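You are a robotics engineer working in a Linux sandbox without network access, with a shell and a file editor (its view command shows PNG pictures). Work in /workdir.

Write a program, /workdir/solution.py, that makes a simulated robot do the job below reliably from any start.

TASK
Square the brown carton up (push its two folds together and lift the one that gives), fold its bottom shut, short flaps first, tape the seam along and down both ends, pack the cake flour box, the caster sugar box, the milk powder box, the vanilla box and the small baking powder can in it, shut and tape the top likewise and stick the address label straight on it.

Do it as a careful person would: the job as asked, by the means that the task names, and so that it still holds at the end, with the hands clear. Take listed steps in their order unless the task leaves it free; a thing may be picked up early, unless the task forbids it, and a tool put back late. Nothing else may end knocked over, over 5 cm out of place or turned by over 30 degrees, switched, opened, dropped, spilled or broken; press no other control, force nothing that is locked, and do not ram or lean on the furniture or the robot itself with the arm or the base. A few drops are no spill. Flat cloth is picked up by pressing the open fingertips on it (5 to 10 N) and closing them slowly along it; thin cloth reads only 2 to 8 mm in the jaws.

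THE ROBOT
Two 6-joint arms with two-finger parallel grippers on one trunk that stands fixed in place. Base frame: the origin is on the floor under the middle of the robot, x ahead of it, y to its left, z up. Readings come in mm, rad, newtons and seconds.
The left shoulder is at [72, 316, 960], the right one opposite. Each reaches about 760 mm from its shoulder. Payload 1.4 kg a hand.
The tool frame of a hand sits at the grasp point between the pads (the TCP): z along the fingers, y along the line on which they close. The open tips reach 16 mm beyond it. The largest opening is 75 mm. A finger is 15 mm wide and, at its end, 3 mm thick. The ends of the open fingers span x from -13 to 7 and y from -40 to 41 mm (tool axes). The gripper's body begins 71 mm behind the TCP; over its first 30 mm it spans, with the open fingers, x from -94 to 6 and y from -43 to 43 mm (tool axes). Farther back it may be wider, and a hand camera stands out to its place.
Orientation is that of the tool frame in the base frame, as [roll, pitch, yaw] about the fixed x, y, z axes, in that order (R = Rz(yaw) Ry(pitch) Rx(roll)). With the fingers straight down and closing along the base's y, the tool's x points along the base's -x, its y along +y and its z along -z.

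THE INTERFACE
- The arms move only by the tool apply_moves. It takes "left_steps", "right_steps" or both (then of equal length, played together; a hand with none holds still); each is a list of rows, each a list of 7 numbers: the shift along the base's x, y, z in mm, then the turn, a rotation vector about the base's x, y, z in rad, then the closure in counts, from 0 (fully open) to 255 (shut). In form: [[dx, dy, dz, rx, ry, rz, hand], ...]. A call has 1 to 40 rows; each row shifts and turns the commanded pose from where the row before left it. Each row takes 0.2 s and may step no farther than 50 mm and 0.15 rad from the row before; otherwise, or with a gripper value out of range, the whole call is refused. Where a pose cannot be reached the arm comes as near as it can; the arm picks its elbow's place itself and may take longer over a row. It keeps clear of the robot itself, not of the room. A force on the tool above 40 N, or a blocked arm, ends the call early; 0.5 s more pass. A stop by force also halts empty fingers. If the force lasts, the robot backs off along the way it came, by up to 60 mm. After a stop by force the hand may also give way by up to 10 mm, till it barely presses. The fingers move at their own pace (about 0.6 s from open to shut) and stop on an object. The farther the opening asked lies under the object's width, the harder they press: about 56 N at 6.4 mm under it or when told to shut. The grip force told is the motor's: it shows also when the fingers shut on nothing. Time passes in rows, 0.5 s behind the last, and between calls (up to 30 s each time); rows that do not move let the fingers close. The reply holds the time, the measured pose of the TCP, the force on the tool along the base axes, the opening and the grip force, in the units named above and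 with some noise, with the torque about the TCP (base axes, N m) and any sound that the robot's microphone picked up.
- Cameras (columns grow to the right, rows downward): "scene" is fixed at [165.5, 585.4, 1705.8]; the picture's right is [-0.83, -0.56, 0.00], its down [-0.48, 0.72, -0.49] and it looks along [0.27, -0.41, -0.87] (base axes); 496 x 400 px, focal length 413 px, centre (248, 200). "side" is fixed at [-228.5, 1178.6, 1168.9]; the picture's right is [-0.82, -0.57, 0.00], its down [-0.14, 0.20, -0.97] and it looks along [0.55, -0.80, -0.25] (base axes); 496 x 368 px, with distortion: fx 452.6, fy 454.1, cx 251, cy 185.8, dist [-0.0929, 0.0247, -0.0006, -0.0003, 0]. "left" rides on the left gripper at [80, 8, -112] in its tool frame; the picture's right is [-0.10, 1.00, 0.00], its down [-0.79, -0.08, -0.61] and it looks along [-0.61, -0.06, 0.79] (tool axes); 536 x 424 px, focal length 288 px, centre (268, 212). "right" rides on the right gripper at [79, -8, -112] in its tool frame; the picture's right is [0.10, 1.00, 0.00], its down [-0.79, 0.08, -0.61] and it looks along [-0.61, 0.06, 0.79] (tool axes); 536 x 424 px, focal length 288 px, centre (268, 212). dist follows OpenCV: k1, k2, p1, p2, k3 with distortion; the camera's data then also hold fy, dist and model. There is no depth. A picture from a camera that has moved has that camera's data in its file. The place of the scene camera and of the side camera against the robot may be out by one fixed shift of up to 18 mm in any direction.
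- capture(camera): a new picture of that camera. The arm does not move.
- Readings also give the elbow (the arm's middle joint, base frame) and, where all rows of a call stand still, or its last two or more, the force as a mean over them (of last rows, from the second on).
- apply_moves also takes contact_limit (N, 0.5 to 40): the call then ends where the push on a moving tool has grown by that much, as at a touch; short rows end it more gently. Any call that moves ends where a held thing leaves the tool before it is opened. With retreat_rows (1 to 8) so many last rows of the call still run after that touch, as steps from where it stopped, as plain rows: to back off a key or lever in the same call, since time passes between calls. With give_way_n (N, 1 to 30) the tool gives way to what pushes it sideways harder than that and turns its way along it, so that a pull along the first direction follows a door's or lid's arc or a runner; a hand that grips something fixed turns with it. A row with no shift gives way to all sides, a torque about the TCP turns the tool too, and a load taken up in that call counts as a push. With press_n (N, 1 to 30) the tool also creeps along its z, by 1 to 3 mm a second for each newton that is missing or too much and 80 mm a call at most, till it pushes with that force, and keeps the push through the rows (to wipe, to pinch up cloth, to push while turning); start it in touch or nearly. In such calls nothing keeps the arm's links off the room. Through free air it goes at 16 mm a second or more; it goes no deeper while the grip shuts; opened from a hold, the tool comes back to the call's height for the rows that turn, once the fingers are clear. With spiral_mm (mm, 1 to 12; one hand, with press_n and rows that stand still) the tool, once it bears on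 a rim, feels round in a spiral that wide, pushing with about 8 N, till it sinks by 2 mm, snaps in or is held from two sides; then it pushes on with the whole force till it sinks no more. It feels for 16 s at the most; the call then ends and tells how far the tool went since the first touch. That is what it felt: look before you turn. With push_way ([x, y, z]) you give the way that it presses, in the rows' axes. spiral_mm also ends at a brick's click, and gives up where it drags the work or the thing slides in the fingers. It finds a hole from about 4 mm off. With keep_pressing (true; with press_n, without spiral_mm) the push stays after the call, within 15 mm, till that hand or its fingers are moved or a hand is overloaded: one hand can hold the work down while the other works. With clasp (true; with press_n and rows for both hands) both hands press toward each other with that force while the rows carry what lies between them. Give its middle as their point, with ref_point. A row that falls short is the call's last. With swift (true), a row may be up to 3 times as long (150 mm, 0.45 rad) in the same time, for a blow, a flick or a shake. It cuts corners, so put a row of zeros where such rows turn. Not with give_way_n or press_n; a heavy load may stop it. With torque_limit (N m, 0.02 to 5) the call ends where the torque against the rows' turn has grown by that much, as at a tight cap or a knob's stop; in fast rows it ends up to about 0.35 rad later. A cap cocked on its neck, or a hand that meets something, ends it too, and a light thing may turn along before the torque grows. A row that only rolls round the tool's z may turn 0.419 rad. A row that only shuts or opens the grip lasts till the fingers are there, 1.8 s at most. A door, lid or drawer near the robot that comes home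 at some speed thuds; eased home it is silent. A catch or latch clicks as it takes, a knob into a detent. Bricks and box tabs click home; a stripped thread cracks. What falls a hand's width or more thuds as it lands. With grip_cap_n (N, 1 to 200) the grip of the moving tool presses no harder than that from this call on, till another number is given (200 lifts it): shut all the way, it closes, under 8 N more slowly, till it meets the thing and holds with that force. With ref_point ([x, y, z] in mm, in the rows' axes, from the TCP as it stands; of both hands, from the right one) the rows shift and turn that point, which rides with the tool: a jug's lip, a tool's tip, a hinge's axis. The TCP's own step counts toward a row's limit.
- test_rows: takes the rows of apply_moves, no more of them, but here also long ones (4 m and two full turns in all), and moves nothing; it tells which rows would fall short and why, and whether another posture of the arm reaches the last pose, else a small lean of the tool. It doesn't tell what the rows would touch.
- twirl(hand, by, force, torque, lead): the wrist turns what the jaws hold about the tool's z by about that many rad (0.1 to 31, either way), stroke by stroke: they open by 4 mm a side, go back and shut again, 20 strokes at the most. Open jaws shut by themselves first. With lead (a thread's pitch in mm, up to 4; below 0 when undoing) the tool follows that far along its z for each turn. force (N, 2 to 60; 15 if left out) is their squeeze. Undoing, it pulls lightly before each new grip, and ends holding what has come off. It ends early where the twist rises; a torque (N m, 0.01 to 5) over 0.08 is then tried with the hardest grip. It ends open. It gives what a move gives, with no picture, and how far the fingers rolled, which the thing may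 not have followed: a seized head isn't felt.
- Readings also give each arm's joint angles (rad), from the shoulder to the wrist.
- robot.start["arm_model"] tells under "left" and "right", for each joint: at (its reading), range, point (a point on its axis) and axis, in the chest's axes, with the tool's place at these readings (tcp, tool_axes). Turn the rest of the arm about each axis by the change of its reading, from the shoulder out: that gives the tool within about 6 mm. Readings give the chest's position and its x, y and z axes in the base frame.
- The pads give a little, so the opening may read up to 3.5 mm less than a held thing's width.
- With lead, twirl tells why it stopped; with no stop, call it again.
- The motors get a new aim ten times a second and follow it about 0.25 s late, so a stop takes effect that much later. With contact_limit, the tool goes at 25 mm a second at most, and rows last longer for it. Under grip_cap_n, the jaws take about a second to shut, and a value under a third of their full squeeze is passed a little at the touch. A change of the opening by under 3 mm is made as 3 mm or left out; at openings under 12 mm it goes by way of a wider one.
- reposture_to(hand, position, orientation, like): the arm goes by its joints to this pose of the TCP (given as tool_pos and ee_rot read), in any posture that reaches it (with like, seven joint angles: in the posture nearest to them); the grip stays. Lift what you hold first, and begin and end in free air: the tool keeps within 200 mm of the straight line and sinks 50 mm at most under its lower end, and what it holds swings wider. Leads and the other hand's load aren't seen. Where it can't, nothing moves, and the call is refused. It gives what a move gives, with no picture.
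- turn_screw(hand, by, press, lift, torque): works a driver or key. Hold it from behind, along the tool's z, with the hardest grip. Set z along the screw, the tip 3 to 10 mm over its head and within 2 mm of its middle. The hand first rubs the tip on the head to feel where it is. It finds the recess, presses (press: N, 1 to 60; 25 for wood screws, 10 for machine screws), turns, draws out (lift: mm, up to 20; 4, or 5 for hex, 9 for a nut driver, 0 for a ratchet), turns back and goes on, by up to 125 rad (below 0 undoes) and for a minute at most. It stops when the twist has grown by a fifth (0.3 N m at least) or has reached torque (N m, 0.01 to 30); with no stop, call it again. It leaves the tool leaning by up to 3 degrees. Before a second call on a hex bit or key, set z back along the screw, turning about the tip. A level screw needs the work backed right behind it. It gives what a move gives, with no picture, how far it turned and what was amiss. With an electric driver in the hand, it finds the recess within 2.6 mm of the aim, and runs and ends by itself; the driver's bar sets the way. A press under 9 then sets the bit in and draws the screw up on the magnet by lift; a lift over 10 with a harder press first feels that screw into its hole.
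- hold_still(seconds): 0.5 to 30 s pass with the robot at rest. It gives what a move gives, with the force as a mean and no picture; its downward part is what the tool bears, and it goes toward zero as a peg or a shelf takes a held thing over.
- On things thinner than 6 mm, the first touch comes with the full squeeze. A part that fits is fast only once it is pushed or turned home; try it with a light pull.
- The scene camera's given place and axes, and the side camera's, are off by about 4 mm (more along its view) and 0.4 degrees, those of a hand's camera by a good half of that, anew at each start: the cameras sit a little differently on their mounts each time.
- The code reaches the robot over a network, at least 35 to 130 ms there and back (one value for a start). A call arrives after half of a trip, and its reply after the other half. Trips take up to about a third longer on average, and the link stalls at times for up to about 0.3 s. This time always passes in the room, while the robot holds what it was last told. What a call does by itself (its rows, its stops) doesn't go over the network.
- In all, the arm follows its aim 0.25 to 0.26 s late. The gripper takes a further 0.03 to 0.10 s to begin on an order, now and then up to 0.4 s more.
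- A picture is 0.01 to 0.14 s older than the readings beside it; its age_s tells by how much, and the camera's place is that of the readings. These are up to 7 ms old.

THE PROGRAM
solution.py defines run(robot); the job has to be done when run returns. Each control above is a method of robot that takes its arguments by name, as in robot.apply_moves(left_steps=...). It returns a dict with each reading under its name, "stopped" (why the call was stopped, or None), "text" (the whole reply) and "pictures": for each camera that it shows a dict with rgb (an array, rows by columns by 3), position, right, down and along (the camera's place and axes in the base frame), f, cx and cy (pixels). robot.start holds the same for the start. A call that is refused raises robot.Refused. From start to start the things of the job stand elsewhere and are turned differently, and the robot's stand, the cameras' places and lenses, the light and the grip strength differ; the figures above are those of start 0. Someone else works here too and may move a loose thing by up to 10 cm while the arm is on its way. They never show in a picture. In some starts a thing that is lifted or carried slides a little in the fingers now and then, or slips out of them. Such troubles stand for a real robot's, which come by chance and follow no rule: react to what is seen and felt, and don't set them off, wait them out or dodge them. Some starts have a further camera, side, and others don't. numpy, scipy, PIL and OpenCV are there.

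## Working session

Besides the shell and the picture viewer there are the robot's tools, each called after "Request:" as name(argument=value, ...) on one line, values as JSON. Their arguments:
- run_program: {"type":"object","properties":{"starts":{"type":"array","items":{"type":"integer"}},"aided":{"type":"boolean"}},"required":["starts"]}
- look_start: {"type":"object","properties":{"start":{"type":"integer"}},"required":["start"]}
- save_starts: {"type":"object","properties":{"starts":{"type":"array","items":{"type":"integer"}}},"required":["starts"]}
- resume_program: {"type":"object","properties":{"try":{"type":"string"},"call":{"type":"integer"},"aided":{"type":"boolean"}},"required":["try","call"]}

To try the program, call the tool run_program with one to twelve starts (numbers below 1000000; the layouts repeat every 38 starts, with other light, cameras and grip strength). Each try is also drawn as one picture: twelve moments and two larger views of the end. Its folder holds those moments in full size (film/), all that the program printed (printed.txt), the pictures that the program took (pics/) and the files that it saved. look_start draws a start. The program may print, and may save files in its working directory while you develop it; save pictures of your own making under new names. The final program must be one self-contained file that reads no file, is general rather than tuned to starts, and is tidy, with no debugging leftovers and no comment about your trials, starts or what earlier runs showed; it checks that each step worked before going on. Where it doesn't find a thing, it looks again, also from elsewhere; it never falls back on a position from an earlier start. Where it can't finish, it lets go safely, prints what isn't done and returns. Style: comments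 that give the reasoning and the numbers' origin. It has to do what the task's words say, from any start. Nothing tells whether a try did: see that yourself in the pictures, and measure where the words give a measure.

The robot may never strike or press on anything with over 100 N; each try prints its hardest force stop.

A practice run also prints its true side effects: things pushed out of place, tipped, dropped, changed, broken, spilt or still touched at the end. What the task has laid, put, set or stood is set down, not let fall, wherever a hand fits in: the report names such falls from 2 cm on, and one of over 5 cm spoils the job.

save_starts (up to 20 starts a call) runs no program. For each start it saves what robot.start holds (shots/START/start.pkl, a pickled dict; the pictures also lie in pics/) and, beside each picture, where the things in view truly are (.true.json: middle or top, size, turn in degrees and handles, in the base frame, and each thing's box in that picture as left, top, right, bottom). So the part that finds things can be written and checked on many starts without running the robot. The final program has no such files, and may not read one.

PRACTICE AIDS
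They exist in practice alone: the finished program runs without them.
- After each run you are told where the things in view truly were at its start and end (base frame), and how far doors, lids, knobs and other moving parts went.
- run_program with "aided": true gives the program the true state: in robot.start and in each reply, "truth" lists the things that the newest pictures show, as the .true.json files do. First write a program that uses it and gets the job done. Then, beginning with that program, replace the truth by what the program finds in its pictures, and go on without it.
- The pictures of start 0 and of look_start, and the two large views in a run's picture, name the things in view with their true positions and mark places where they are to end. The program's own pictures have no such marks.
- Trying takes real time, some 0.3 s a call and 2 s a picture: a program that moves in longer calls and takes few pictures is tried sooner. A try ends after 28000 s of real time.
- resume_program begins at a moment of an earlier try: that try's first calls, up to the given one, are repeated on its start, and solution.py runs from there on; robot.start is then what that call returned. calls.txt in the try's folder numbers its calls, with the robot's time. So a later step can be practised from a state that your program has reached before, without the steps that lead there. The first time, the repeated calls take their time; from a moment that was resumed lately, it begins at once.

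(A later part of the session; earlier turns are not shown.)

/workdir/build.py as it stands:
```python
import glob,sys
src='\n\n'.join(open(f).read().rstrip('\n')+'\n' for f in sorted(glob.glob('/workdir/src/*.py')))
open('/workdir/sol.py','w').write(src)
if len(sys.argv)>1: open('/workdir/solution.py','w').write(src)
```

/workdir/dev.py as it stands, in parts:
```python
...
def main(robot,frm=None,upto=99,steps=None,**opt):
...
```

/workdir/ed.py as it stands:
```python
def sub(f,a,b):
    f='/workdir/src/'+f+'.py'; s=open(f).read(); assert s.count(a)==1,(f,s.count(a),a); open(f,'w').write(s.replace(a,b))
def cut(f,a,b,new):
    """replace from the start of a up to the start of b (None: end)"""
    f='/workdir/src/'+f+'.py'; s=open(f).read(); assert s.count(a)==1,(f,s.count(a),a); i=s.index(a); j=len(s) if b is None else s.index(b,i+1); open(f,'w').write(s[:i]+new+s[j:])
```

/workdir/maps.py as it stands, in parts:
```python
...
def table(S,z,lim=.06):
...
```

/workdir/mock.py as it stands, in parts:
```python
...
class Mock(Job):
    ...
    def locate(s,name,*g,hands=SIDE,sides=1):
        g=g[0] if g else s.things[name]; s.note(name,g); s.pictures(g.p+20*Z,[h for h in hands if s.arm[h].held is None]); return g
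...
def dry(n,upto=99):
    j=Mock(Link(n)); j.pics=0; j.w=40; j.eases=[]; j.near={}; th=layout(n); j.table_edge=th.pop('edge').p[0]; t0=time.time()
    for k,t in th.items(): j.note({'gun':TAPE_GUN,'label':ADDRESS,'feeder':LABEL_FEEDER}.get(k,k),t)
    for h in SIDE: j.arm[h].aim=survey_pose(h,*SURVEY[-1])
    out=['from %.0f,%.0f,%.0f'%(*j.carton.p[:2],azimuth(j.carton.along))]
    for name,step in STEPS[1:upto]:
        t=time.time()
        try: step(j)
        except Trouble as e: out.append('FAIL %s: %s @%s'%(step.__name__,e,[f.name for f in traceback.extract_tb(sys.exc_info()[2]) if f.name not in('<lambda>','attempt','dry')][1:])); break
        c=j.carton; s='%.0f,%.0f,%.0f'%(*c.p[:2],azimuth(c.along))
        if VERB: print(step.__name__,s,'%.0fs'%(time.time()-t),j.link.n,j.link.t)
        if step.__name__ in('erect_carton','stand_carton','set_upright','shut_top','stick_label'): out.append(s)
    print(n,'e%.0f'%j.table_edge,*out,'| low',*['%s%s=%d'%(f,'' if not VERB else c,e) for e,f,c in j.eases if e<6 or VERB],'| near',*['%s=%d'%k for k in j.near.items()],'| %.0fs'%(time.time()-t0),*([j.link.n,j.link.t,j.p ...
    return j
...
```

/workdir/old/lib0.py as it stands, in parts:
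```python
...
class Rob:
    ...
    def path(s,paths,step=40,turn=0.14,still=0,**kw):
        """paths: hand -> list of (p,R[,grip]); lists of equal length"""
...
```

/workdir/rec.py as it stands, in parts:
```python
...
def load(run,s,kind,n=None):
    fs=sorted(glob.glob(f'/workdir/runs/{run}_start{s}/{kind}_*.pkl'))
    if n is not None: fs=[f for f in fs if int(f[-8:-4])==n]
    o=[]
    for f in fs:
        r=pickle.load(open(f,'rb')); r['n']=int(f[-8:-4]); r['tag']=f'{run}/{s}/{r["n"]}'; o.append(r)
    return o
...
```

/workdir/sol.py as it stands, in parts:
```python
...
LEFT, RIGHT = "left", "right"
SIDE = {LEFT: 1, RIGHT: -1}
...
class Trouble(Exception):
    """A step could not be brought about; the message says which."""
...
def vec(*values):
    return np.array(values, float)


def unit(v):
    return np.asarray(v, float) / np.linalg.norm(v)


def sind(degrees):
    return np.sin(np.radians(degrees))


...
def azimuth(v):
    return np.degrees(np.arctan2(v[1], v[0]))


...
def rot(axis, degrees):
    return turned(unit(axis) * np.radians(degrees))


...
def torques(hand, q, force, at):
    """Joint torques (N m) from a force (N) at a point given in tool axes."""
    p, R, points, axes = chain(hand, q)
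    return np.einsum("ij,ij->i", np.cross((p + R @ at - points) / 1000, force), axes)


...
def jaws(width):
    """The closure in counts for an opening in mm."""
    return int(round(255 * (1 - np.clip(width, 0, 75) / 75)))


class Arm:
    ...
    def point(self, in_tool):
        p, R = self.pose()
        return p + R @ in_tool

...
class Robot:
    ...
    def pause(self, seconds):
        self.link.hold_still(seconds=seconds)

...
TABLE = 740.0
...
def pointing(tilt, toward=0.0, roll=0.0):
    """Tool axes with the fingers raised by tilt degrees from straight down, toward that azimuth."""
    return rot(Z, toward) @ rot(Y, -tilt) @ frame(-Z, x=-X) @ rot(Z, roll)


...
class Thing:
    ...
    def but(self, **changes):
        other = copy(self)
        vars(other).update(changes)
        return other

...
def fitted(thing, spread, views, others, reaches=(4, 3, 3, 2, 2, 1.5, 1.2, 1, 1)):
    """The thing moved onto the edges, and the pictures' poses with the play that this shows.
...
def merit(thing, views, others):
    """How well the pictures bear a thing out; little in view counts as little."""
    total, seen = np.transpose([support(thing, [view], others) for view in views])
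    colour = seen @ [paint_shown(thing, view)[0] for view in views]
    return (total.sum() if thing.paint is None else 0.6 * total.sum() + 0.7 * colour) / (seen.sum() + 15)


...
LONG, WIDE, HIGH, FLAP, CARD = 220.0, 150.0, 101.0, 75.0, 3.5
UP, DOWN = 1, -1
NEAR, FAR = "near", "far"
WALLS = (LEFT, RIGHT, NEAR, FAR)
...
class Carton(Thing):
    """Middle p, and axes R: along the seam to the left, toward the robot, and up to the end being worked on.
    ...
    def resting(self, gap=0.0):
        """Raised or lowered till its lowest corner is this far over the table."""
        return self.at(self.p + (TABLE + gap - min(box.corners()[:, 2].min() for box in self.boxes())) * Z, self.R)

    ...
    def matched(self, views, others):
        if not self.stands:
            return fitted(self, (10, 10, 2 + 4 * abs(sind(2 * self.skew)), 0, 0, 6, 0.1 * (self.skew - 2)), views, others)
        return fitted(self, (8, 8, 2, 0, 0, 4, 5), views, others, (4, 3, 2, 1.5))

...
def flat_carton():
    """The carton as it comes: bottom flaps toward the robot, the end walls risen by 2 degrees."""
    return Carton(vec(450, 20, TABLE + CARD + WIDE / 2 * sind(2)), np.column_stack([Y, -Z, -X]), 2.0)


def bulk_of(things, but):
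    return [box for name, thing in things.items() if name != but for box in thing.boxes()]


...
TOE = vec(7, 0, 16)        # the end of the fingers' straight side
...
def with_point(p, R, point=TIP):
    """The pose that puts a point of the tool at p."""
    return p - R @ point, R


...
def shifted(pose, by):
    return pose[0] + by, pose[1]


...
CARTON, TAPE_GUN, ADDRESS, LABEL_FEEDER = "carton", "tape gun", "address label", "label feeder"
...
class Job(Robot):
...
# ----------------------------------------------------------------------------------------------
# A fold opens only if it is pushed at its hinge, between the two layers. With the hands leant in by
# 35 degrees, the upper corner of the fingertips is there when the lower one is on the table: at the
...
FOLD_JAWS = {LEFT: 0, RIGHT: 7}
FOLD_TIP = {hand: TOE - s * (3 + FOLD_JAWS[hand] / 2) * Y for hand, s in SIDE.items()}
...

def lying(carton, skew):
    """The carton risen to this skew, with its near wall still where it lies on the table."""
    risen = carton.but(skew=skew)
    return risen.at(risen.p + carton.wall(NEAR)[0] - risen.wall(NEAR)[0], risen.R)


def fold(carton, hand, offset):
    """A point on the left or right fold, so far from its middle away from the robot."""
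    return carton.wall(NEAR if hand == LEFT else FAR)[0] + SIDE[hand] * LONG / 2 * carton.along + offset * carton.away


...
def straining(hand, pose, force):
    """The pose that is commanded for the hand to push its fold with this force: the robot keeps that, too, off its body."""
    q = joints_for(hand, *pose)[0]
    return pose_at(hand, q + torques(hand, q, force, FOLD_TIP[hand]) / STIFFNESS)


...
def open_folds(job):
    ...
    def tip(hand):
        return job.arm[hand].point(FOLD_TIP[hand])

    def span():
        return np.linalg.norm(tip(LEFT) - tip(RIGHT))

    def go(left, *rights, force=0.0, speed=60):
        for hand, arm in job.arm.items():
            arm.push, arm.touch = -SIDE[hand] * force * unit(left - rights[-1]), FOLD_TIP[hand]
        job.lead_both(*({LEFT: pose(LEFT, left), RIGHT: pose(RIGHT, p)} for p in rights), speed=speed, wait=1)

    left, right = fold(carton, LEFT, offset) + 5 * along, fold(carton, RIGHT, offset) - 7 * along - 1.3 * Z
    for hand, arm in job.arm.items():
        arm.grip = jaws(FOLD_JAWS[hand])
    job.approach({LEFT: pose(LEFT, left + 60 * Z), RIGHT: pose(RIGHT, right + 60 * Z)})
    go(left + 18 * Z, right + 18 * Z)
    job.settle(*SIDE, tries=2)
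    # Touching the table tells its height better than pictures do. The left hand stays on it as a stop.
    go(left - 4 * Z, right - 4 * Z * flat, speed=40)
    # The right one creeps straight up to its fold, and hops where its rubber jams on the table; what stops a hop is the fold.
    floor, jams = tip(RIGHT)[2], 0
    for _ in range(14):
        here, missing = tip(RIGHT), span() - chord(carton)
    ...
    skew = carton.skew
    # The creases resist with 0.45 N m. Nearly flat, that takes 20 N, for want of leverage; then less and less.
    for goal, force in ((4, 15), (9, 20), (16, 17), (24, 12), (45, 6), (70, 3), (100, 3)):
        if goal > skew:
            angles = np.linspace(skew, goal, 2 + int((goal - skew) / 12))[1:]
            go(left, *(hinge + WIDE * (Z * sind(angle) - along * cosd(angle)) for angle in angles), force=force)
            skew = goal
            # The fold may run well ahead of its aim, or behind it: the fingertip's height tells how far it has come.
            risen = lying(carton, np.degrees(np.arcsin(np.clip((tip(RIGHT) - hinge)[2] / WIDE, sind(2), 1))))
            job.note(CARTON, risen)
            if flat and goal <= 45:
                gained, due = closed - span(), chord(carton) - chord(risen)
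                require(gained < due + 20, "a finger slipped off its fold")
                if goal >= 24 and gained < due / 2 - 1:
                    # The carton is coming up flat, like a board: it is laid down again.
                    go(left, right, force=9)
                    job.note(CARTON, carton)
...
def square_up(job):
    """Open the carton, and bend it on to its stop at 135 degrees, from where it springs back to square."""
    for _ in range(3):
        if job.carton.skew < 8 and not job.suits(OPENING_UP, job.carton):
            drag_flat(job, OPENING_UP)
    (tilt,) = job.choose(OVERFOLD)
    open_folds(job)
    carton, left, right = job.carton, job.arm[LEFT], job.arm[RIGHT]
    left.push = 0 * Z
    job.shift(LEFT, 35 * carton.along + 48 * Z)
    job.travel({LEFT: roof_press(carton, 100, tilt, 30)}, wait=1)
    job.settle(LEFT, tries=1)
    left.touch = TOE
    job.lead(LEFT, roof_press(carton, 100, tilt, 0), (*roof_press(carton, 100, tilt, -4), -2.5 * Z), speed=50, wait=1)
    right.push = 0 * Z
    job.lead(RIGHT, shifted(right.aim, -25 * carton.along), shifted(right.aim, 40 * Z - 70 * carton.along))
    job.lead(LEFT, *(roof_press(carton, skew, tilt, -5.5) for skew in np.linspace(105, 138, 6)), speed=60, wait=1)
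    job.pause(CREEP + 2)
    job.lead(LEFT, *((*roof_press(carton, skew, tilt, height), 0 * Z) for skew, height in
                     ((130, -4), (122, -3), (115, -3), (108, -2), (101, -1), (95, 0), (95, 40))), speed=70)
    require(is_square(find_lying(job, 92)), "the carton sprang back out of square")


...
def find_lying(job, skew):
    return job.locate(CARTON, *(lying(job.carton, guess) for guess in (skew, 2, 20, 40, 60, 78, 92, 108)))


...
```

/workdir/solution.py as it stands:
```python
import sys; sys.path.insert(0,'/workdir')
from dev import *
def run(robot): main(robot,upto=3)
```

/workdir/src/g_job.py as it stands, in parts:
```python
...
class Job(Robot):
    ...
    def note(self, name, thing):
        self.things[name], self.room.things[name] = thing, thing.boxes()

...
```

```bash
cd /workdir; grep -H "passed its limit" runs/*/log.txt runs/*/printed.txt 2>/dev/null | grep -v While | cut -c1-170; grep -H "passed its limit" runs/*/printed.txt | cut -c1-200; ls runs | tr '\n' ' ' | cut -c1-1500; cat peek.py; cat stub.sh
```

```text
runs/016_start36/log.txt:   ! 180 apply_moves stops so far: 2, the hardest at 52 N | stopped in row 4 (right hand): the force on the tool passed its limit at 52 N (the re
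runs/016_start36/log.txt:   ! 188 apply_moves stops so far: 3, the hardest at 52 N | stopped in row 4 (right hand): the force on the tool passed its limit at 40 N (the re
runs/016_start36/log.txt:   ! 201 apply_moves stops so far: 4, the hardest at 56 N | stopped in row 5 (right hand): the force on the tool passed its limit at 56 N (the re
runs/063_start36/log.txt:   ! 508 apply_moves stops so far: 1, the hardest at 42 N | stopped in row 3 (left hand): the force on the tool passed its limit at 42 N (the rea
runs/071_start36/log.txt:   ! 60 open_folds:30 stopped in row 5 (right hand): the force on the tool passed its limit at 41 N (the readings are from after the stop); the c
runs/071_start36/log.txt:   ! 79 open_folds:30 stopped in row 5 (right hand): the force on the tool passed its limit at 45 N (the readings are from after the stop); the c
runs/071_start36/log.txt:   ! 98 open_folds:30 stopped in row 5 (right hand): the force on the tool passed its limit at 50 N (the readings are from after the stop); the c
runs/075_start101/log.txt:   ! 458 relax:2 stopped in row 2 (left hand): the force on the tool passed its limit at 43 N (the readings are from after the stop); the comman
runs/075_start101/log.txt:FAILED packing Trouble('stopped in row 2 (left hand): the force on the tool passed its limit at 43 N (the readings are from after the stop); the
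runs/075_start96/log.txt:   ! 790 run_strip:15 heard: rip | stopped in row 6 (left hand): the force on the tool passed its limit at 40 N (the readings are from after the 
runs/078_start111/log.txt:   ! 644 put_gun_down:4 stopped in row 3 (right hand): the force on the tool passed its limit at 40 N (the readings are from after the stop); th
runs/102_start287/log.txt:   ! 69 open_folds:51 stopped in row 4 (left hand): the force on the tool passed its limit at 40 N (the readings are from after the stop); the c
runs/005_start36/printed.txt:STOPPED stopped in row 16 (right hand): the force on the tool passed its limit at 42 N (the readings are from after the stop); the commanded 
runs/005_start36/printed.txt:STOPPED stopped in row 16 (right hand): the force on the tool passed its limit at 42 N (the readings are from after the stop); the commanded pose is now the measured one
003_start36 004_start36 005_start36 006_start36 007_start36 008_start3 008_start36 009_start36 010_start36 011_start36 012_start36 013_start36 014_start36 015_start36 016_start36 017_start36 018_start36 019_start36 020_start36 021_start36 022_start36 023_start36 024_start36 025_start36 026_start36 027_start36 028_start36 029_start36 030_start36 031_start36 032_start36 033_start36 034_start36 035_start36 036_start36 037_start36 038_start36 039_start36 040_start36 041_start36 042_start36 043_start36 044_start36 045_start36 046_start36 047_start36 048_start36 049_start36 050_start36 051_start36 052_start36 053_start36 054_start36 055_start36 056_start36 057_start36 058_start36 059_start36 060_start36 061_start36 062_start36 063_start36 064_start36 065_start36 066_start36 067_start0 067_start1 067_start10 067_start16 067_start18 067_start2 067_start29 067_start32 067_start36 067_start4 067_start5 067_start6 068_start10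 068_start17 068_start3 068_start36 069_start10 069_start17 069_start3 069_start36 070_start10 070_start17 070_start36 070_start5 071_start10 071_start17 071_start36 071_start5 072_start36 072_start38 072_start40 072_start42 072_start48 072_start56 072_start60 072_start61 072_start67 072_start68 073_start1 073_start20 073_start36 073_start7 074_start1 074_start36 074_start7 075_start101 075_start106 075_start111 075_start76 075_start81 075_start86 075_start91 075_start96 076_start0 077_start101 077_start106 077_start111 077_start81 077_start86 077_start91 078_start1
import numpy as np
def run(robot):
    s=robot.start
    for h in ('left','right'): print(h,s[h+'_tool_pos'],s[h+'_contact_force'],s[h+'_grip_width'])
    for c in ('scene','side','left','right'):
        try: r=robot.capture(camera=c)
        except Exception: continue
        if c=='scene':
            for t in r.get('truth',[]):
                if 'wall' in t['name'] or t['name']=='brown carton': print(t['name'],t.get('centre'),t.get('now'),t.get('yaw'),t.get('tilt'))
cd /workdir; python3 build.py
cat > solution.py <<E
import sys; sys.path.insert(0,'/workdir')
from dev import *
def run(robot): main(robot,$1)
E
python3 -c "import solution" && echo ok
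```

```bash
cd /workdir; export OPENBLAS_NUM_THREADS=1; cat > t287.py <<'E'
import dev,sol,pickle,glob,sys,time
from dev import *
for f in sorted(glob.glob('runs/*/loc_00*.pkl')+glob.glob('runs/*/loc_01[0-4]*.pkl')):
    try: d=pickle.load(open(f,'rb'))
    except Exception as e: continue
    t=d.get('true')
    if d['name']!=CARTON or t is None or t.stands or t.skew>80 or '287/loc_01' in f: continue
    V=d['views']; others=bulk_of(d['things'],CARTON); c=d['result']; o=[]
    for sk,sp in ((2,0),(2,3),(5,3),(9,3)):
        g=lying(c,sk); g=g.resting()
        fit=fitted(g,(10,10,2+sp,0,0,6,sp),V,others)
        o.append('%.1f z%.1f m%.2f'%(fit[0].skew,fit[0].p[2]-fit[0].resting().p[2],merit(*fit,others)))
    print(f[5:],'true %.1f'%t.skew,'est %.1f'%c.skew,o,flush=True)
E
python3 t287.py
```

```text
068_start10/loc_0062.pkl true 2.0 est 1.4 ['2.0 z-3.0 m0.56', '-3.3 z-0.9 m0.42', '1.3 z0.6 m0.54', '12.2 z-10.7 m0.29']
068_start17/loc_0062.pkl true 2.0 est 1.1 ['2.0 z-5.4 m0.57', '-3.2 z1.5 m0.45', '1.5 z4.1 m0.48', '6.7 z2.3 m0.39']
068_start3/loc_0062.pkl true 2.0 est 0.5 ['2.0 z-5.2 m0.51', '-3.7 z-1.5 m0.39', '1.8 z3.3 m0.38', '15.2 z-8.3 m0.27']
069_start10/loc_0062.pkl true 2.0 est 2.0 ['2.0 z1.3 m0.58', '2.3 z2.4 m0.59', '2.7 z2.2 m0.60', '3.4 z5.2 m0.55']
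069_start10/loc_0084.pkl true 2.0 est 2.0 ['2.0 z2.1 m0.58', '2.0 z3.6 m0.58', '2.1 z3.5 m0.59', '3.0 z4.3 m0.56']
069_start10/loc_0105.pkl true 2.0 est 2.0 ['2.0 z-0.4 m0.57', '2.6 z-1.9 m0.57', '2.9 z-1.5 m0.57', '2.8 z2.0 m0.56']
069_start10/loc_0117.pkl true 2.0 est 2.0 ['2.0 z1.7 m0.58', '2.1 z2.1 m0.58', '2.1 z1.6 m0.58', '2.8 z3.7 m0.55']
069_start10/loc_0139.pkl true 2.0 est 2.0 ['2.0 z1.3 m0.57', '2.2 z1.5 m0.57', '2.2 z1.7 m0.57', '2.6 z2.5 m0.56']
069_start17/loc_0062.pkl true 2.0 est 2.0 ['2.0 z-2.0 m0.55', '2.5 z-3.8 m0.56', '2.8 z-2.9 m0.55', '4.0 z5.8 m0.51']
069_start17/loc_0084.pkl true 2.0 est 2.0 ['2.0 z-1.3 m0.55', '2.5 z-3.0 m0.55', '2.6 z-2.9 m0.55', '4.6 z5.5 m0.48']
069_start17/loc_0096.pkl true 2.0 est 2.0 ['2.0 z-1.7 m0.58', '2.3 z-2.8 m0.58', '2.6 z-2.2 m0.57', '2.8 z6.1 m0.49']
069_start17/loc_0118.pkl true 2.0 est 2.0 ['2.0 z-1.9 m0.58', '2.0 z-2.4 m0.58', '2.4 z-2.2 m0.57', '2.5 z-1.4 m0.56']
069_start17/loc_0130.pkl true 2.0 est 2.0 ['2.0 z-1.9 m0.58', '2.2 z-2.9 m0.58', '2.5 z-2.4 m0.58', '1.5 z6.6 m0.52']
069_start3/loc_0061.pkl true 2.0 est 2.0 ['2.0 z2.7 m0.56', '2.2 z3.5 m0.56', '2.2 z3.7 m0.56', '3.3 z3.8 m0.54']
069_start36/loc_0070.pkl true 2.0 est 2.0 ['2.0 z0.7 m0.60', '1.5 z2.4 m0.59', '1.8 z3.0 m0.59', '1.9 z2.4 m0.59']
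069_start36/loc_0082.pkl true 2.0 est 2.0 ['2.0 z1.3 m0.59', '1.4 z3.2 m0.59', '1.7 z3.9 m0.59', '1.7 z5.1 m0.59']
069_start36/loc_0103.pkl true 2.0 est 2.0 ['2.0 z1.1 m0.59', '1.4 z2.8 m0.59', '1.7 z3.4 m0.58', '1.7 z3.3 m0.58']
069_start36/loc_0115.pkl true 2.0 est 2.0 ['2.0 z1.3 m0.59', '2.2 z1.1 m0.59', '2.3 z1.0 m0.60', '2.7 z8.7 m0.53']
069_start36/loc_0137.pkl true 2.0 est 2.0 ['2.0 z0.7 m0.58', '2.3 z0.2 m0.58', '2.2 z2.7 m0.57', '2.6 z8.3 m0.52']
071_start10/loc_0065.pkl true 2.0 est 2.0 ['2.0 z1.4 m0.58', '2.2 z1.4 m0.58', '2.8 z1.5 m0.59', '3.3 z5.6 m0.55']
071_start17/loc_0065.pkl true 2.0 est 2.0 ['2.0 z-0.5 m0.57', '1.7 z0.2 m0.57', '2.3 z0.5 m0.56', '4.3 z6.5 m0.52']
071_start36/loc_0069.pkl true 2.0 est 2.0 ['2.0 z0.0 m0.60', '1.6 z1.9 m0.59', '1.9 z3.8 m0.59', '2.9 z8.7 m0.53']
071_start36/loc_0088.pkl true 2.0 est 2.0 ['2.0 z1.3 m0.60', '1.6 z2.7 m0.60', '1.9 z3.4 m0.59', '2.1 z2.4 m0.59']
071_start36/loc_0107.pkl true 2.0 est 2.0 ['2.0 z1.2 m0.59', '1.5 z2.7 m0.59', '1.9 z3.1 m0.59', '2.0 z2.7 m0.59']
072_start40/loc_0065.pkl true 2.0 est 2.0 ['2.0 z-0.7 m0.57', '1.6 z-1.1 m0.56', '2.9 z-0.1 m0.57', '3.8 z0.3 m0.56']
072_start42/loc_0083.pkl true 65.6 est 76.4 ['2.0 z0.1 m0.12', '-0.7 z3.1 m0.14', '1.2 z10.1 m0.14', '4.8 z9.6 m0.13']
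072_start42/loc_0088.pkl true 65.6 est 65.9 ['2.0 z-0.2 m0.18', '2.2 z-0.1 m0.18', '4.7 z1.7 m0.18', '9.1 z-0.6 m0.17']
072_start56/loc_0067.pkl true 2.0 est 2.0 ['2.0 z0.3 m0.57', '1.9 z0.5 m0.57', '2.0 z0.2 m0.57', '6.3 z3.9 m0.35']
072_start56/loc_0085.pkl true 2.0 est 2.0 ['2.0 z0.2 m0.57', '1.6 z1.2 m0.56', '2.2 z0.3 m0.57', '3.3 z5.9 m0.48']
072_start56/loc_0100.pkl true 2.0 est 2.0 ['2.0 z-1.8 m0.59', '2.0 z-2.2 m0.59', '2.3 z-0.6 m0.59', '4.7 z4.5 m0.48']
072_start56/loc_0105.pkl true 2.0 est 2.0 ['2.0 z-2.1 m0.60', '1.7 z-2.0 m0.60', '2.2 z-1.1 m0.59', '4.8 z3.1 m0.49']
072_start56/loc_0120.pkl true 2.0 est 2.0 ['2.0 z-1.2 m0.59', '2.5 z-2.1 m0.59', '2.5 z-0.5 m0.59', '4.4 z7.1 m0.46']
072_start56/loc_0125.pkl true 2.0 est 2.0 ['2.0 z-1.6 m0.59', '1.9 z-2.0 m0.60', '2.3 z-0.4 m0.59', '5.2 z4.7 m0.45']
072_start60/loc_0064.pkl true 2.0 est 2.0 ['2.0 z-0.7 m0.61', '1.7 z-0.1 m0.61', '2.3 z2.5 m0.61', '7.4 z2.9 m0.52']
072_start60/loc_0069.pkl true 2.0 est 2.0 ['2.0 z-1.6 m0.60', '1.5 z-2.2 m0.61', '2.1 z1.7 m0.62', '7.8 z2.1 m0.51']
072_start60/loc_0084.pkl true 2.0 est 2.0 ['2.0 z1.6 m0.63', '1.8 z2.5 m0.63', '2.0 z2.1 m0.61', '2.4 z7.0 m0.56']
072_start67/loc_0062.pkl true 2.0 est 2.0 ['2.0 z0.8 m0.53', '1.0 z4.1 m0.49', '1.5 z4.2 m0.51', '5.6 z7.2 m0.32']
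075_start101/loc_0065.pkl true 2.0 est 2.0 ['2.0 z1.3 m0.52', '1.4 z3.1 m0.51', '1.9 z2.8 m0.52', '2.7 z4.3 m0.50']
075_start96/loc_0071.pkl true 2.0 est 2.0 ['2.0 z0.1 m0.53', '1.1 z3.1 m0.50', '0.9 z3.9 m0.51', '2.6 z5.5 m0.45']
077_start101/loc_0062.pkl true 2.0 est 2.0 ['2.0 z0.8 m0.54', '2.0 z2.3 m0.54', '2.2 z1.0 m0.54', '2.9 z5.7 m0.48']
077_start106/loc_0083.pkl true 2.0 est 2.0 ['2.0 z1.4 m0.56', '2.0 z1.9 m0.56', '2.0 z2.2 m0.56', '2.3 z2.2 m0.55']
077_start91/loc_0078.pkl true 2.0 est 2.0 ['2.0 z2.3 m0.57', '2.1 z2.7 m0.57', '2.3 z4.2 m0.61', '2.9 z9.1 m0.57']
077_start91/loc_0093.pkl true 2.0 est 2.0 ['2.0 z0.4 m0.60', '1.7 z1.4 m0.59', '2.0 z0.9 m0.60', '3.3 z5.8 m0.55']
078_start101/loc_0065.pkl true 2.0 est 2.0 ['2.0 z1.4 m0.53', '2.0 z1.8 m0.54', '2.1 z1.9 m0.54', '2.7 z5.4 m0.48']
078_start81/loc_0075.pkl true 2.0 est 2.0 ['2.0 z0.8 m0.51', '1.2 z1.7 m0.50', '1.8 z1.8 m0.51', '5.2 z5.0 m0.32']
081_start101/loc_0065.pkl true 2.0 est 2.0 ['2.0 z0.4 m0.51', '1.1 z3.4 m0.49', '1.6 z3.5 m0.51', '3.4 z6.6 m0.44']
081_start121/loc_0065.pkl true 2.0 est 2.0 ['2.0 z0.7 m0.52', '2.4 z0.5 m0.52', '2.4 z0.7 m0.52', '3.1 z3.0 m0.47']
086_start115/loc_0065.pkl true 2.0 est 2.0 ['2.0 z1.5 m0.64', '2.3 z1.3 m0.64', '2.3 z1.6 m0.64', '3.1 z7.3 m0.56']
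086_start115/loc_0089.pkl true 2.0 est 2.0 ['2.0 z1.3 m0.62', '2.0 z1.9 m0.62', '2.1 z2.0 m0.62', '2.7 z7.7 m0.58']
086_start123/loc_0077.pkl true 2.0 est 2.0 ['2.0 z0.0 m0.46', '1.9 z0.0 m0.46', '2.4 z-0.0 m0.44', '4.4 z2.6 m0.38']
086_start127/loc_0065.pkl true 2.0 est 2.0 ['2.0 z-0.7 m0.60', '1.7 z-0.2 m0.60', '2.0 z-0.4 m0.59', '2.7 z-0.4 m0.58']
086_start127/loc_0091.pkl true 2.0 est 2.0 ['2.0 z1.8 m0.55', '2.2 z2.2 m0.55', '2.3 z1.6 m0.54', '2.5 z2.0 m0.53']
086_start131/loc_0065.pkl true 2.0 est 2.0 ['2.0 z-0.6 m0.60', '1.9 z-0.6 m0.60', '2.4 z0.0 m0.59', '4.8 z3.2 m0.57']
086_start131/loc_0080.pkl true 2.0 est 2.0 ['2.0 z1.2 m0.59', '2.4 z0.9 m0.59', '2.4 z2.2 m0.60', '3.0 z1.6 m0.58']
086_start136/loc_0064.pkl true 2.0 est 2.0 ['2.0 z-2.8 m0.62', '1.9 z-3.3 m0.62', '2.6 z-0.0 m0.61', '6.4 z2.9 m0.54']
086_start136/loc_0079.pkl true 2.0 est 2.0 ['2.0 z-1.3 m0.66', '2.1 z-2.4 m0.66', '2.2 z0.5 m0.65', '3.6 z3.6 m0.60']
086_start141/loc_0065.pkl true 2.0 est 2.0 ['2.0 z0.9 m0.53', '0.7 z3.4 m0.50', '2.0 z1.1 m0.52', '5.9 z5.5 m0.35']
086_start141/loc_0093.pkl true 2.0 est 2.0 ['2.0 z-0.3 m0.51', '0.5 z4.5 m0.49', '1.1 z3.2 m0.50', '3.7 z8.1 m0.43']
086_start146/loc_0065.pkl true 2.0 est 2.0 ['2.0 z0.2 m0.54', '2.0 z0.0 m0.54', '1.9 z1.6 m0.54', '3.2 z2.1 m0.52']
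087_start115/loc_0065.pkl true 2.0 est 2.0 ['2.0 z1.3 m0.63', '1.3 z4.6 m0.62', '2.3 z1.7 m0.64', '3.1 z7.5 m0.55']
087_start127/loc_0065.pkl true 2.0 est 2.0 ['2.0 z0.4 m0.51', '2.0 z1.5 m0.51', '2.0 z0.9 m0.59', '2.2 z1.0 m0.58']
087_start127/loc_0087.pkl true 2.0 est 2.0 ['2.0 z0.7 m0.53', '2.3 z1.6 m0.53', '2.2 z0.3 m0.59', '2.2 z0.7 m0.59']
087_start141/loc_0065.pkl true 2.0 est 2.0 ['2.0 z0.7 m0.51', '2.4 z0.1 m0.51', '2.3 z0.2 m0.51', '3.1 z4.9 m0.45']
087_start179/loc_0065.pkl true 2.0 est 2.0 ['2.0 z0.6 m0.51', '2.3 z0.3 m0.51', '2.4 z0.2 m0.50', '3.8 z3.3 m0.44']
094_start231/loc_0064.pkl true 2.0 est 2.0 ['2.0 z0.2 m0.59', '1.9 z0.5 m0.59', '2.6 z0.6 m0.59', '3.3 z0.3 m0.55']
094_start239/loc_0062.pkl true 2.0 est 2.0 ['2.0 z-0.0 m0.56', '2.1 z0.1 m0.56', '2.8 z0.8 m0.58', '3.2 z3.8 m0.54']
094_start257/loc_0063.pkl true 2.0 est 2.0 ['2.0 z0.9 m0.53', '1.8 z1.5 m0.53', '2.2 z1.3 m0.53', '7.2 z6.5 m0.35']
094_start259/loc_0065.pkl true 2.0 est 2.0 ['2.0 z3.1 m0.57', '2.6 z3.4 m0.58', '2.7 z2.1 m0.56', '3.6 z6.7 m0.51']
094_start261/loc_0063.pkl true 2.0 est 2.0 ['2.0 z-0.8 m0.54', '1.0 z2.6 m0.51', '1.6 z0.4 m0.53', '2.5 z5.9 m0.49']
101_start276/loc_0104.pkl true 2.0 est 100.0 ['2.0 z-2.0 m0.14', '1.4 z-2.8 m0.14', '4.7 z1.5 m0.14', '7.9 z6.4 m0.14']
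101_start276/loc_0117.pkl true 2.0 est 100.0 ['2.0 z-0.5 m0.13', '-0.4 z2.7 m0.13', '3.2 z5.0 m0.14', '7.6 z3.6 m0.13']
101_start276/loc_0130.pkl true 2.0 est 100.0 ['2.0 z-1.9 m0.14', '0.5 z-1.0 m0.14', '4.5 z1.2 m0.14', '7.5 z2.8 m0.13']
101_start276/loc_0143.pkl true 2.0 est 100.0 ['2.0 z-0.7 m0.14', '1.6 z-1.8 m0.14', '4.6 z1.3 m0.14', '7.7 z3.9 m0.13']
101_start277/loc_0064.pkl true 2.0 est 2.0 ['2.0 z1.1 m0.56', '1.7 z1.9 m0.56', '1.7 z0.3 m0.57', '2.4 z1.3 m0.54']
101_start278/loc_0065.pkl true 2.0 est 2.0 ['2.0 z-0.5 m0.59', '2.5 z-1.7 m0.59', '2.3 z0.7 m0.58', '2.8 z2.6 m0.58']
101_start279/loc_0064.pkl true 2.0 est 2.0 ['2.0 z-0.3 m0.62', '1.9 z-0.2 m0.62', '2.0 z-0.1 m0.62', '2.4 z0.6 m0.60']
101_start280/loc_0065.pkl true 2.0 est 2.0 ['2.0 z1.5 m0.52', '2.2 z2.1 m0.52', '2.2 z3.0 m0.52', '2.7 z7.8 m0.50']
101_start280/loc_0091.pkl true 2.0 est 2.0 ['2.0 z2.4 m0.49', '1.4 z3.8 m0.48', '2.0 z3.3 m0.48', '2.2 z3.4 m0.48']
101_start280/loc_0113.pkl true 2.0 est 2.0 ['2.0 z2.3 m0.51', '1.7 z3.4 m0.50', '2.3 z2.5 m0.51', '3.1 z4.0 m0.46']
101_start283/loc_0065.pkl true 2.0 est 2.0 ['2.0 z0.8 m0.57', '2.1 z1.2 m0.57', '2.6 z7.7 m0.56', '3.0 z8.1 m0.55']
101_start283/loc_0075.pkl true 2.0 est 2.0 ['2.0 z-1.5 m0.58', '1.7 z-1.4 m0.57', '2.3 z-1.0 m0.57', '5.6 z3.1 m0.53']
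101_start283/loc_0088.pkl true 2.0 est 2.0 ['2.0 z-2.4 m0.60', '2.3 z-3.8 m0.60', '2.4 z-0.6 m0.58', '2.5 z-0.7 m0.58']
102_start276/loc_0077.pkl true 2.0 est 2.0 ['2.0 z2.8 m0.58', '0.9 z5.8 m0.57', '3.0 z3.0 m0.57', '3.5 z4.4 m0.56']
102_start276/loc_0092.pkl true 2.0 est 2.0 ['2.0 z-0.3 m0.59', '1.9 z-0.3 m0.59', '2.4 z0.4 m0.58', '3.0 z6.1 m0.53']
102_start280/loc_0063.pkl true 2.0 est 2.0 ['2.0 z2.0 m0.52', '2.0 z3.5 m0.52', '2.1 z4.0 m0.52', '2.7 z7.2 m0.50']
102_start284/loc_0068.pkl true 2.0 est 2.0 ['2.0 z0.5 m0.60', '1.3 z3.1 m0.59', '2.0 z3.6 m0.60', '3.0 z4.5 m0.57']
102_start287/loc_0080.pkl true 4.8 est 2.0 ['2.0 z2.3 m0.50', '4.5 z-0.8 m0.54', '5.1 z-1.6 m0.54', '5.3 z-0.3 m0.54']
```

```bash
cd /workdir; export OPENBLAS_NUM_THREADS=1; grep -n "FOLD_TIP\|FOLD_JAWS\|straining\|fold_push" src/*.py mock.py dev.py | cut -c1-110; grep -n "^TOE\|^TIP\|TOE =" src/*.py; python3 - <<'E'
from ed import *
cut('h_erect','# A fold opens only if','def lying','''# A flat fold opens only if it is pushed at its hinge, between the two layers. With the hands leant by
# 35 degrees, the upper corner of the fingertips is there when the lower one is on the table: at the
# left fold with shut jaws, at the right one, which hovers 5 mm, with the jaws 7 mm open. Once the
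# carton has been bent, that fold's height is not known well enough: it is then taken between the
# fingers, against the lower one, with the upper one on top. As (opening, the hinge in tool axes):
AT_HINGE, CAGED = {LEFT: (0, TOE - 3 * Y), RIGHT: (7, TOE + 6.5 * Y)}, (28, TOE - vec(0, 9.5, 14))
CREEP = 10    # seconds in which a crease that is held gives all that it will; it then keeps 0.6 of its angle


def fold_hold(carton, hand):
    return CAGED if hand == RIGHT and carton.skew > FLAT else AT_HINGE[hand]


def fold_push(carton, hand, p, tilt):
    return with_point(p, rot(carton.away, -SIDE[hand] * 35) @ pointing(tilt, azimuth(carton.away)), fold_hold(carton, hand)[1])


''')
sub('h_erect','torques(hand, q, force, FOLD_TIP[hand])','torques(hand, q, force, TOE)')
sub('h_erect','''        return job.arm[hand].point(FOLD_TIP[hand])
''','''        return job.arm[hand].point(job.arm[hand].touch)
''')
sub('h_erect','''            arm.push, arm.touch = -SIDE[hand] * force * unit(left - rights[-1]), FOLD_TIP[hand]
''','''            # Under the push the left wrist would buckle, and lift its fingertip off the hinge, unless it bore on the table.
            arm.push = -force * (SIDE[hand] * unit(left - rights[-1]) + 0.2 * (hand == LEFT) * Z)
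''')
sub('h_erect','''    left, right = fold(carton, LEFT, offset) + 5 * along, fold(carton, RIGHT, offset) - 7 * along - 1.3 * Z
    for hand, arm in job.arm.items():
        arm.grip = jaws(FOLD_JAWS[hand])
''','''    left = fold(carton, LEFT, offset) + 5 * along
    right = fold(carton, RIGHT, offset) - (17 if carton.skew > FLAT else 7) * along - 1.3 * Z
    for hand, arm in job.arm.items():
        width, arm.touch = fold_hold(carton, hand)
        arm.grip = jaws(width)
''')
sub('h_erect','sind(2), 1))))','sind(FLAT), 1))))')
sub('h_erect','''    return job.locate(CARTON, *(lying(job.carton, guess) for guess in (skew, 2, 20, 40, 60, 78, 92, 108)))
''','''    """The skew of a carton that is nearly flat is found to within 1.5 degrees."""
    carton = job.locate(CARTON, *(lying(job.carton, guess) for guess in (skew, FLAT, 7, 20, 40, 60, 78, 92, 108)))
    job.note(CARTON, carton.but(skew=FLAT) if carton.skew < FLAT + 1.5 else carton)
    return job.carton
''')
sub('d_carton','0.1 * (self.skew - 2)), views, others)','''max(3, self.skew / 10) * (self.skew > FLAT)),
                          views, others)''')
sub('d_carton','UP, DOWN = 1, -1\n','FLAT = 2.0    # degrees by which its end walls have risen as it comes\nUP, DOWN = 1, -1\n')
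sub('e_things','''bottom flaps toward the robot, the end walls risen by 2 degrees."""
    return Carton(vec(450, 20, TABLE + CARD + WIDE / 2 * sind(2)), np.column_stack([Y, -Z, -X]), 2.0)''','''bottom flaps toward the robot."""
    return Carton(vec(450, 20, TABLE + CARD + WIDE / 2 * sind(FLAT)), np.column_stack([Y, -Z, -X]), FLAT)''')
sub('h_erect','shifted(right.aim, -25 * carton.along), shifted','shifted(right.aim, 10 * Z - 25 * carton.along), shifted')
E
python3 build.py; python3 lint.py
cat > solution.py <<'E'
import sys; sys.path.insert(0,'/workdir')
from dev import *
n=int(os.getcwd().split('start')[-1]) if 'start' in os.getcwd() else 0
BREAK={287:(24,0.5),278:(24,4),279:(45,4),280:(70,8),284:(100,8),266:(45,.5),283:(16,2)}.get(n)
note0=Job.note
def _note(s,name,t):
    global BREAK
    note0(s,name,t); f=sys._getframe(1)
    if BREAK and f.f_code.co_name=='open_folds' and f.f_locals.get('goal')==BREAK[0]:
        s.pause(BREAK[1]); BREAK=None; raise Trouble('TEST BREAK')
Job.note=_note
def run(robot): main(robot,upto=3)
E
python3 -c "import solution"
```

```text
src/h_erect.py:7:FOLD_JAWS = {LEFT: 0, RIGHT: 7}
src/h_erect.py:8:FOLD_TIP = {hand: TOE - s * (3 + FOLD_JAWS[hand] / 2) * Y for hand, s in SIDE.items()}
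src/h_erect.py:12:def fold_push(carton, hand, p, tilt):
src/h_erect.py:13:    return with_point(p, rot(carton.away, -SIDE[hand] * 35) @ pointing(tilt, azimuth(carton.
src/h_erect.py:38:def straining(hand, pose, force):
src/h_erect.py:41:    return pose_at(hand, q + torques(hand, q, force, FOLD_TIP[hand]) / STIFFNESS)
src/h_erect.py:48:        return {hand: fold_push(carton, hand, spot, tilt) for hand, spot, tilt in zip(SIDE, 
src/h_erect.py:51:    return stages + [{hand: straining(hand, pose, -SIDE[hand] * 12 * carton.along) for hand,
src/h_erect.py:65:        return fold_push(carton, hand, p, tilts[hand == RIGHT])
src/h_erect.py:68:        return job.arm[hand].point(FOLD_TIP[hand])
src/h_erect.py:75:            arm.push, arm.touch = -SIDE[hand] * force * unit(left - rights[-1]), FOLD_TIP[ha
src/h_erect.py:80:        arm.grip = jaws(FOLD_JAWS[hand])
src/f_poses.py:4:TIP = vec(-3, 0, 16)       # the middle of the shut fingers' end
src/f_poses.py:5:TIP_CORNERS = np.array(list(product((-13, 7), (-3, 3), (16.0,))))
src/f_poses.py:6:TOE = vec(7, 0, 16)        # the end of the fingers' straight side
unused []
unused members set()
unused in refined {'views', 'others'}
3126 lines; over 130: 0
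```

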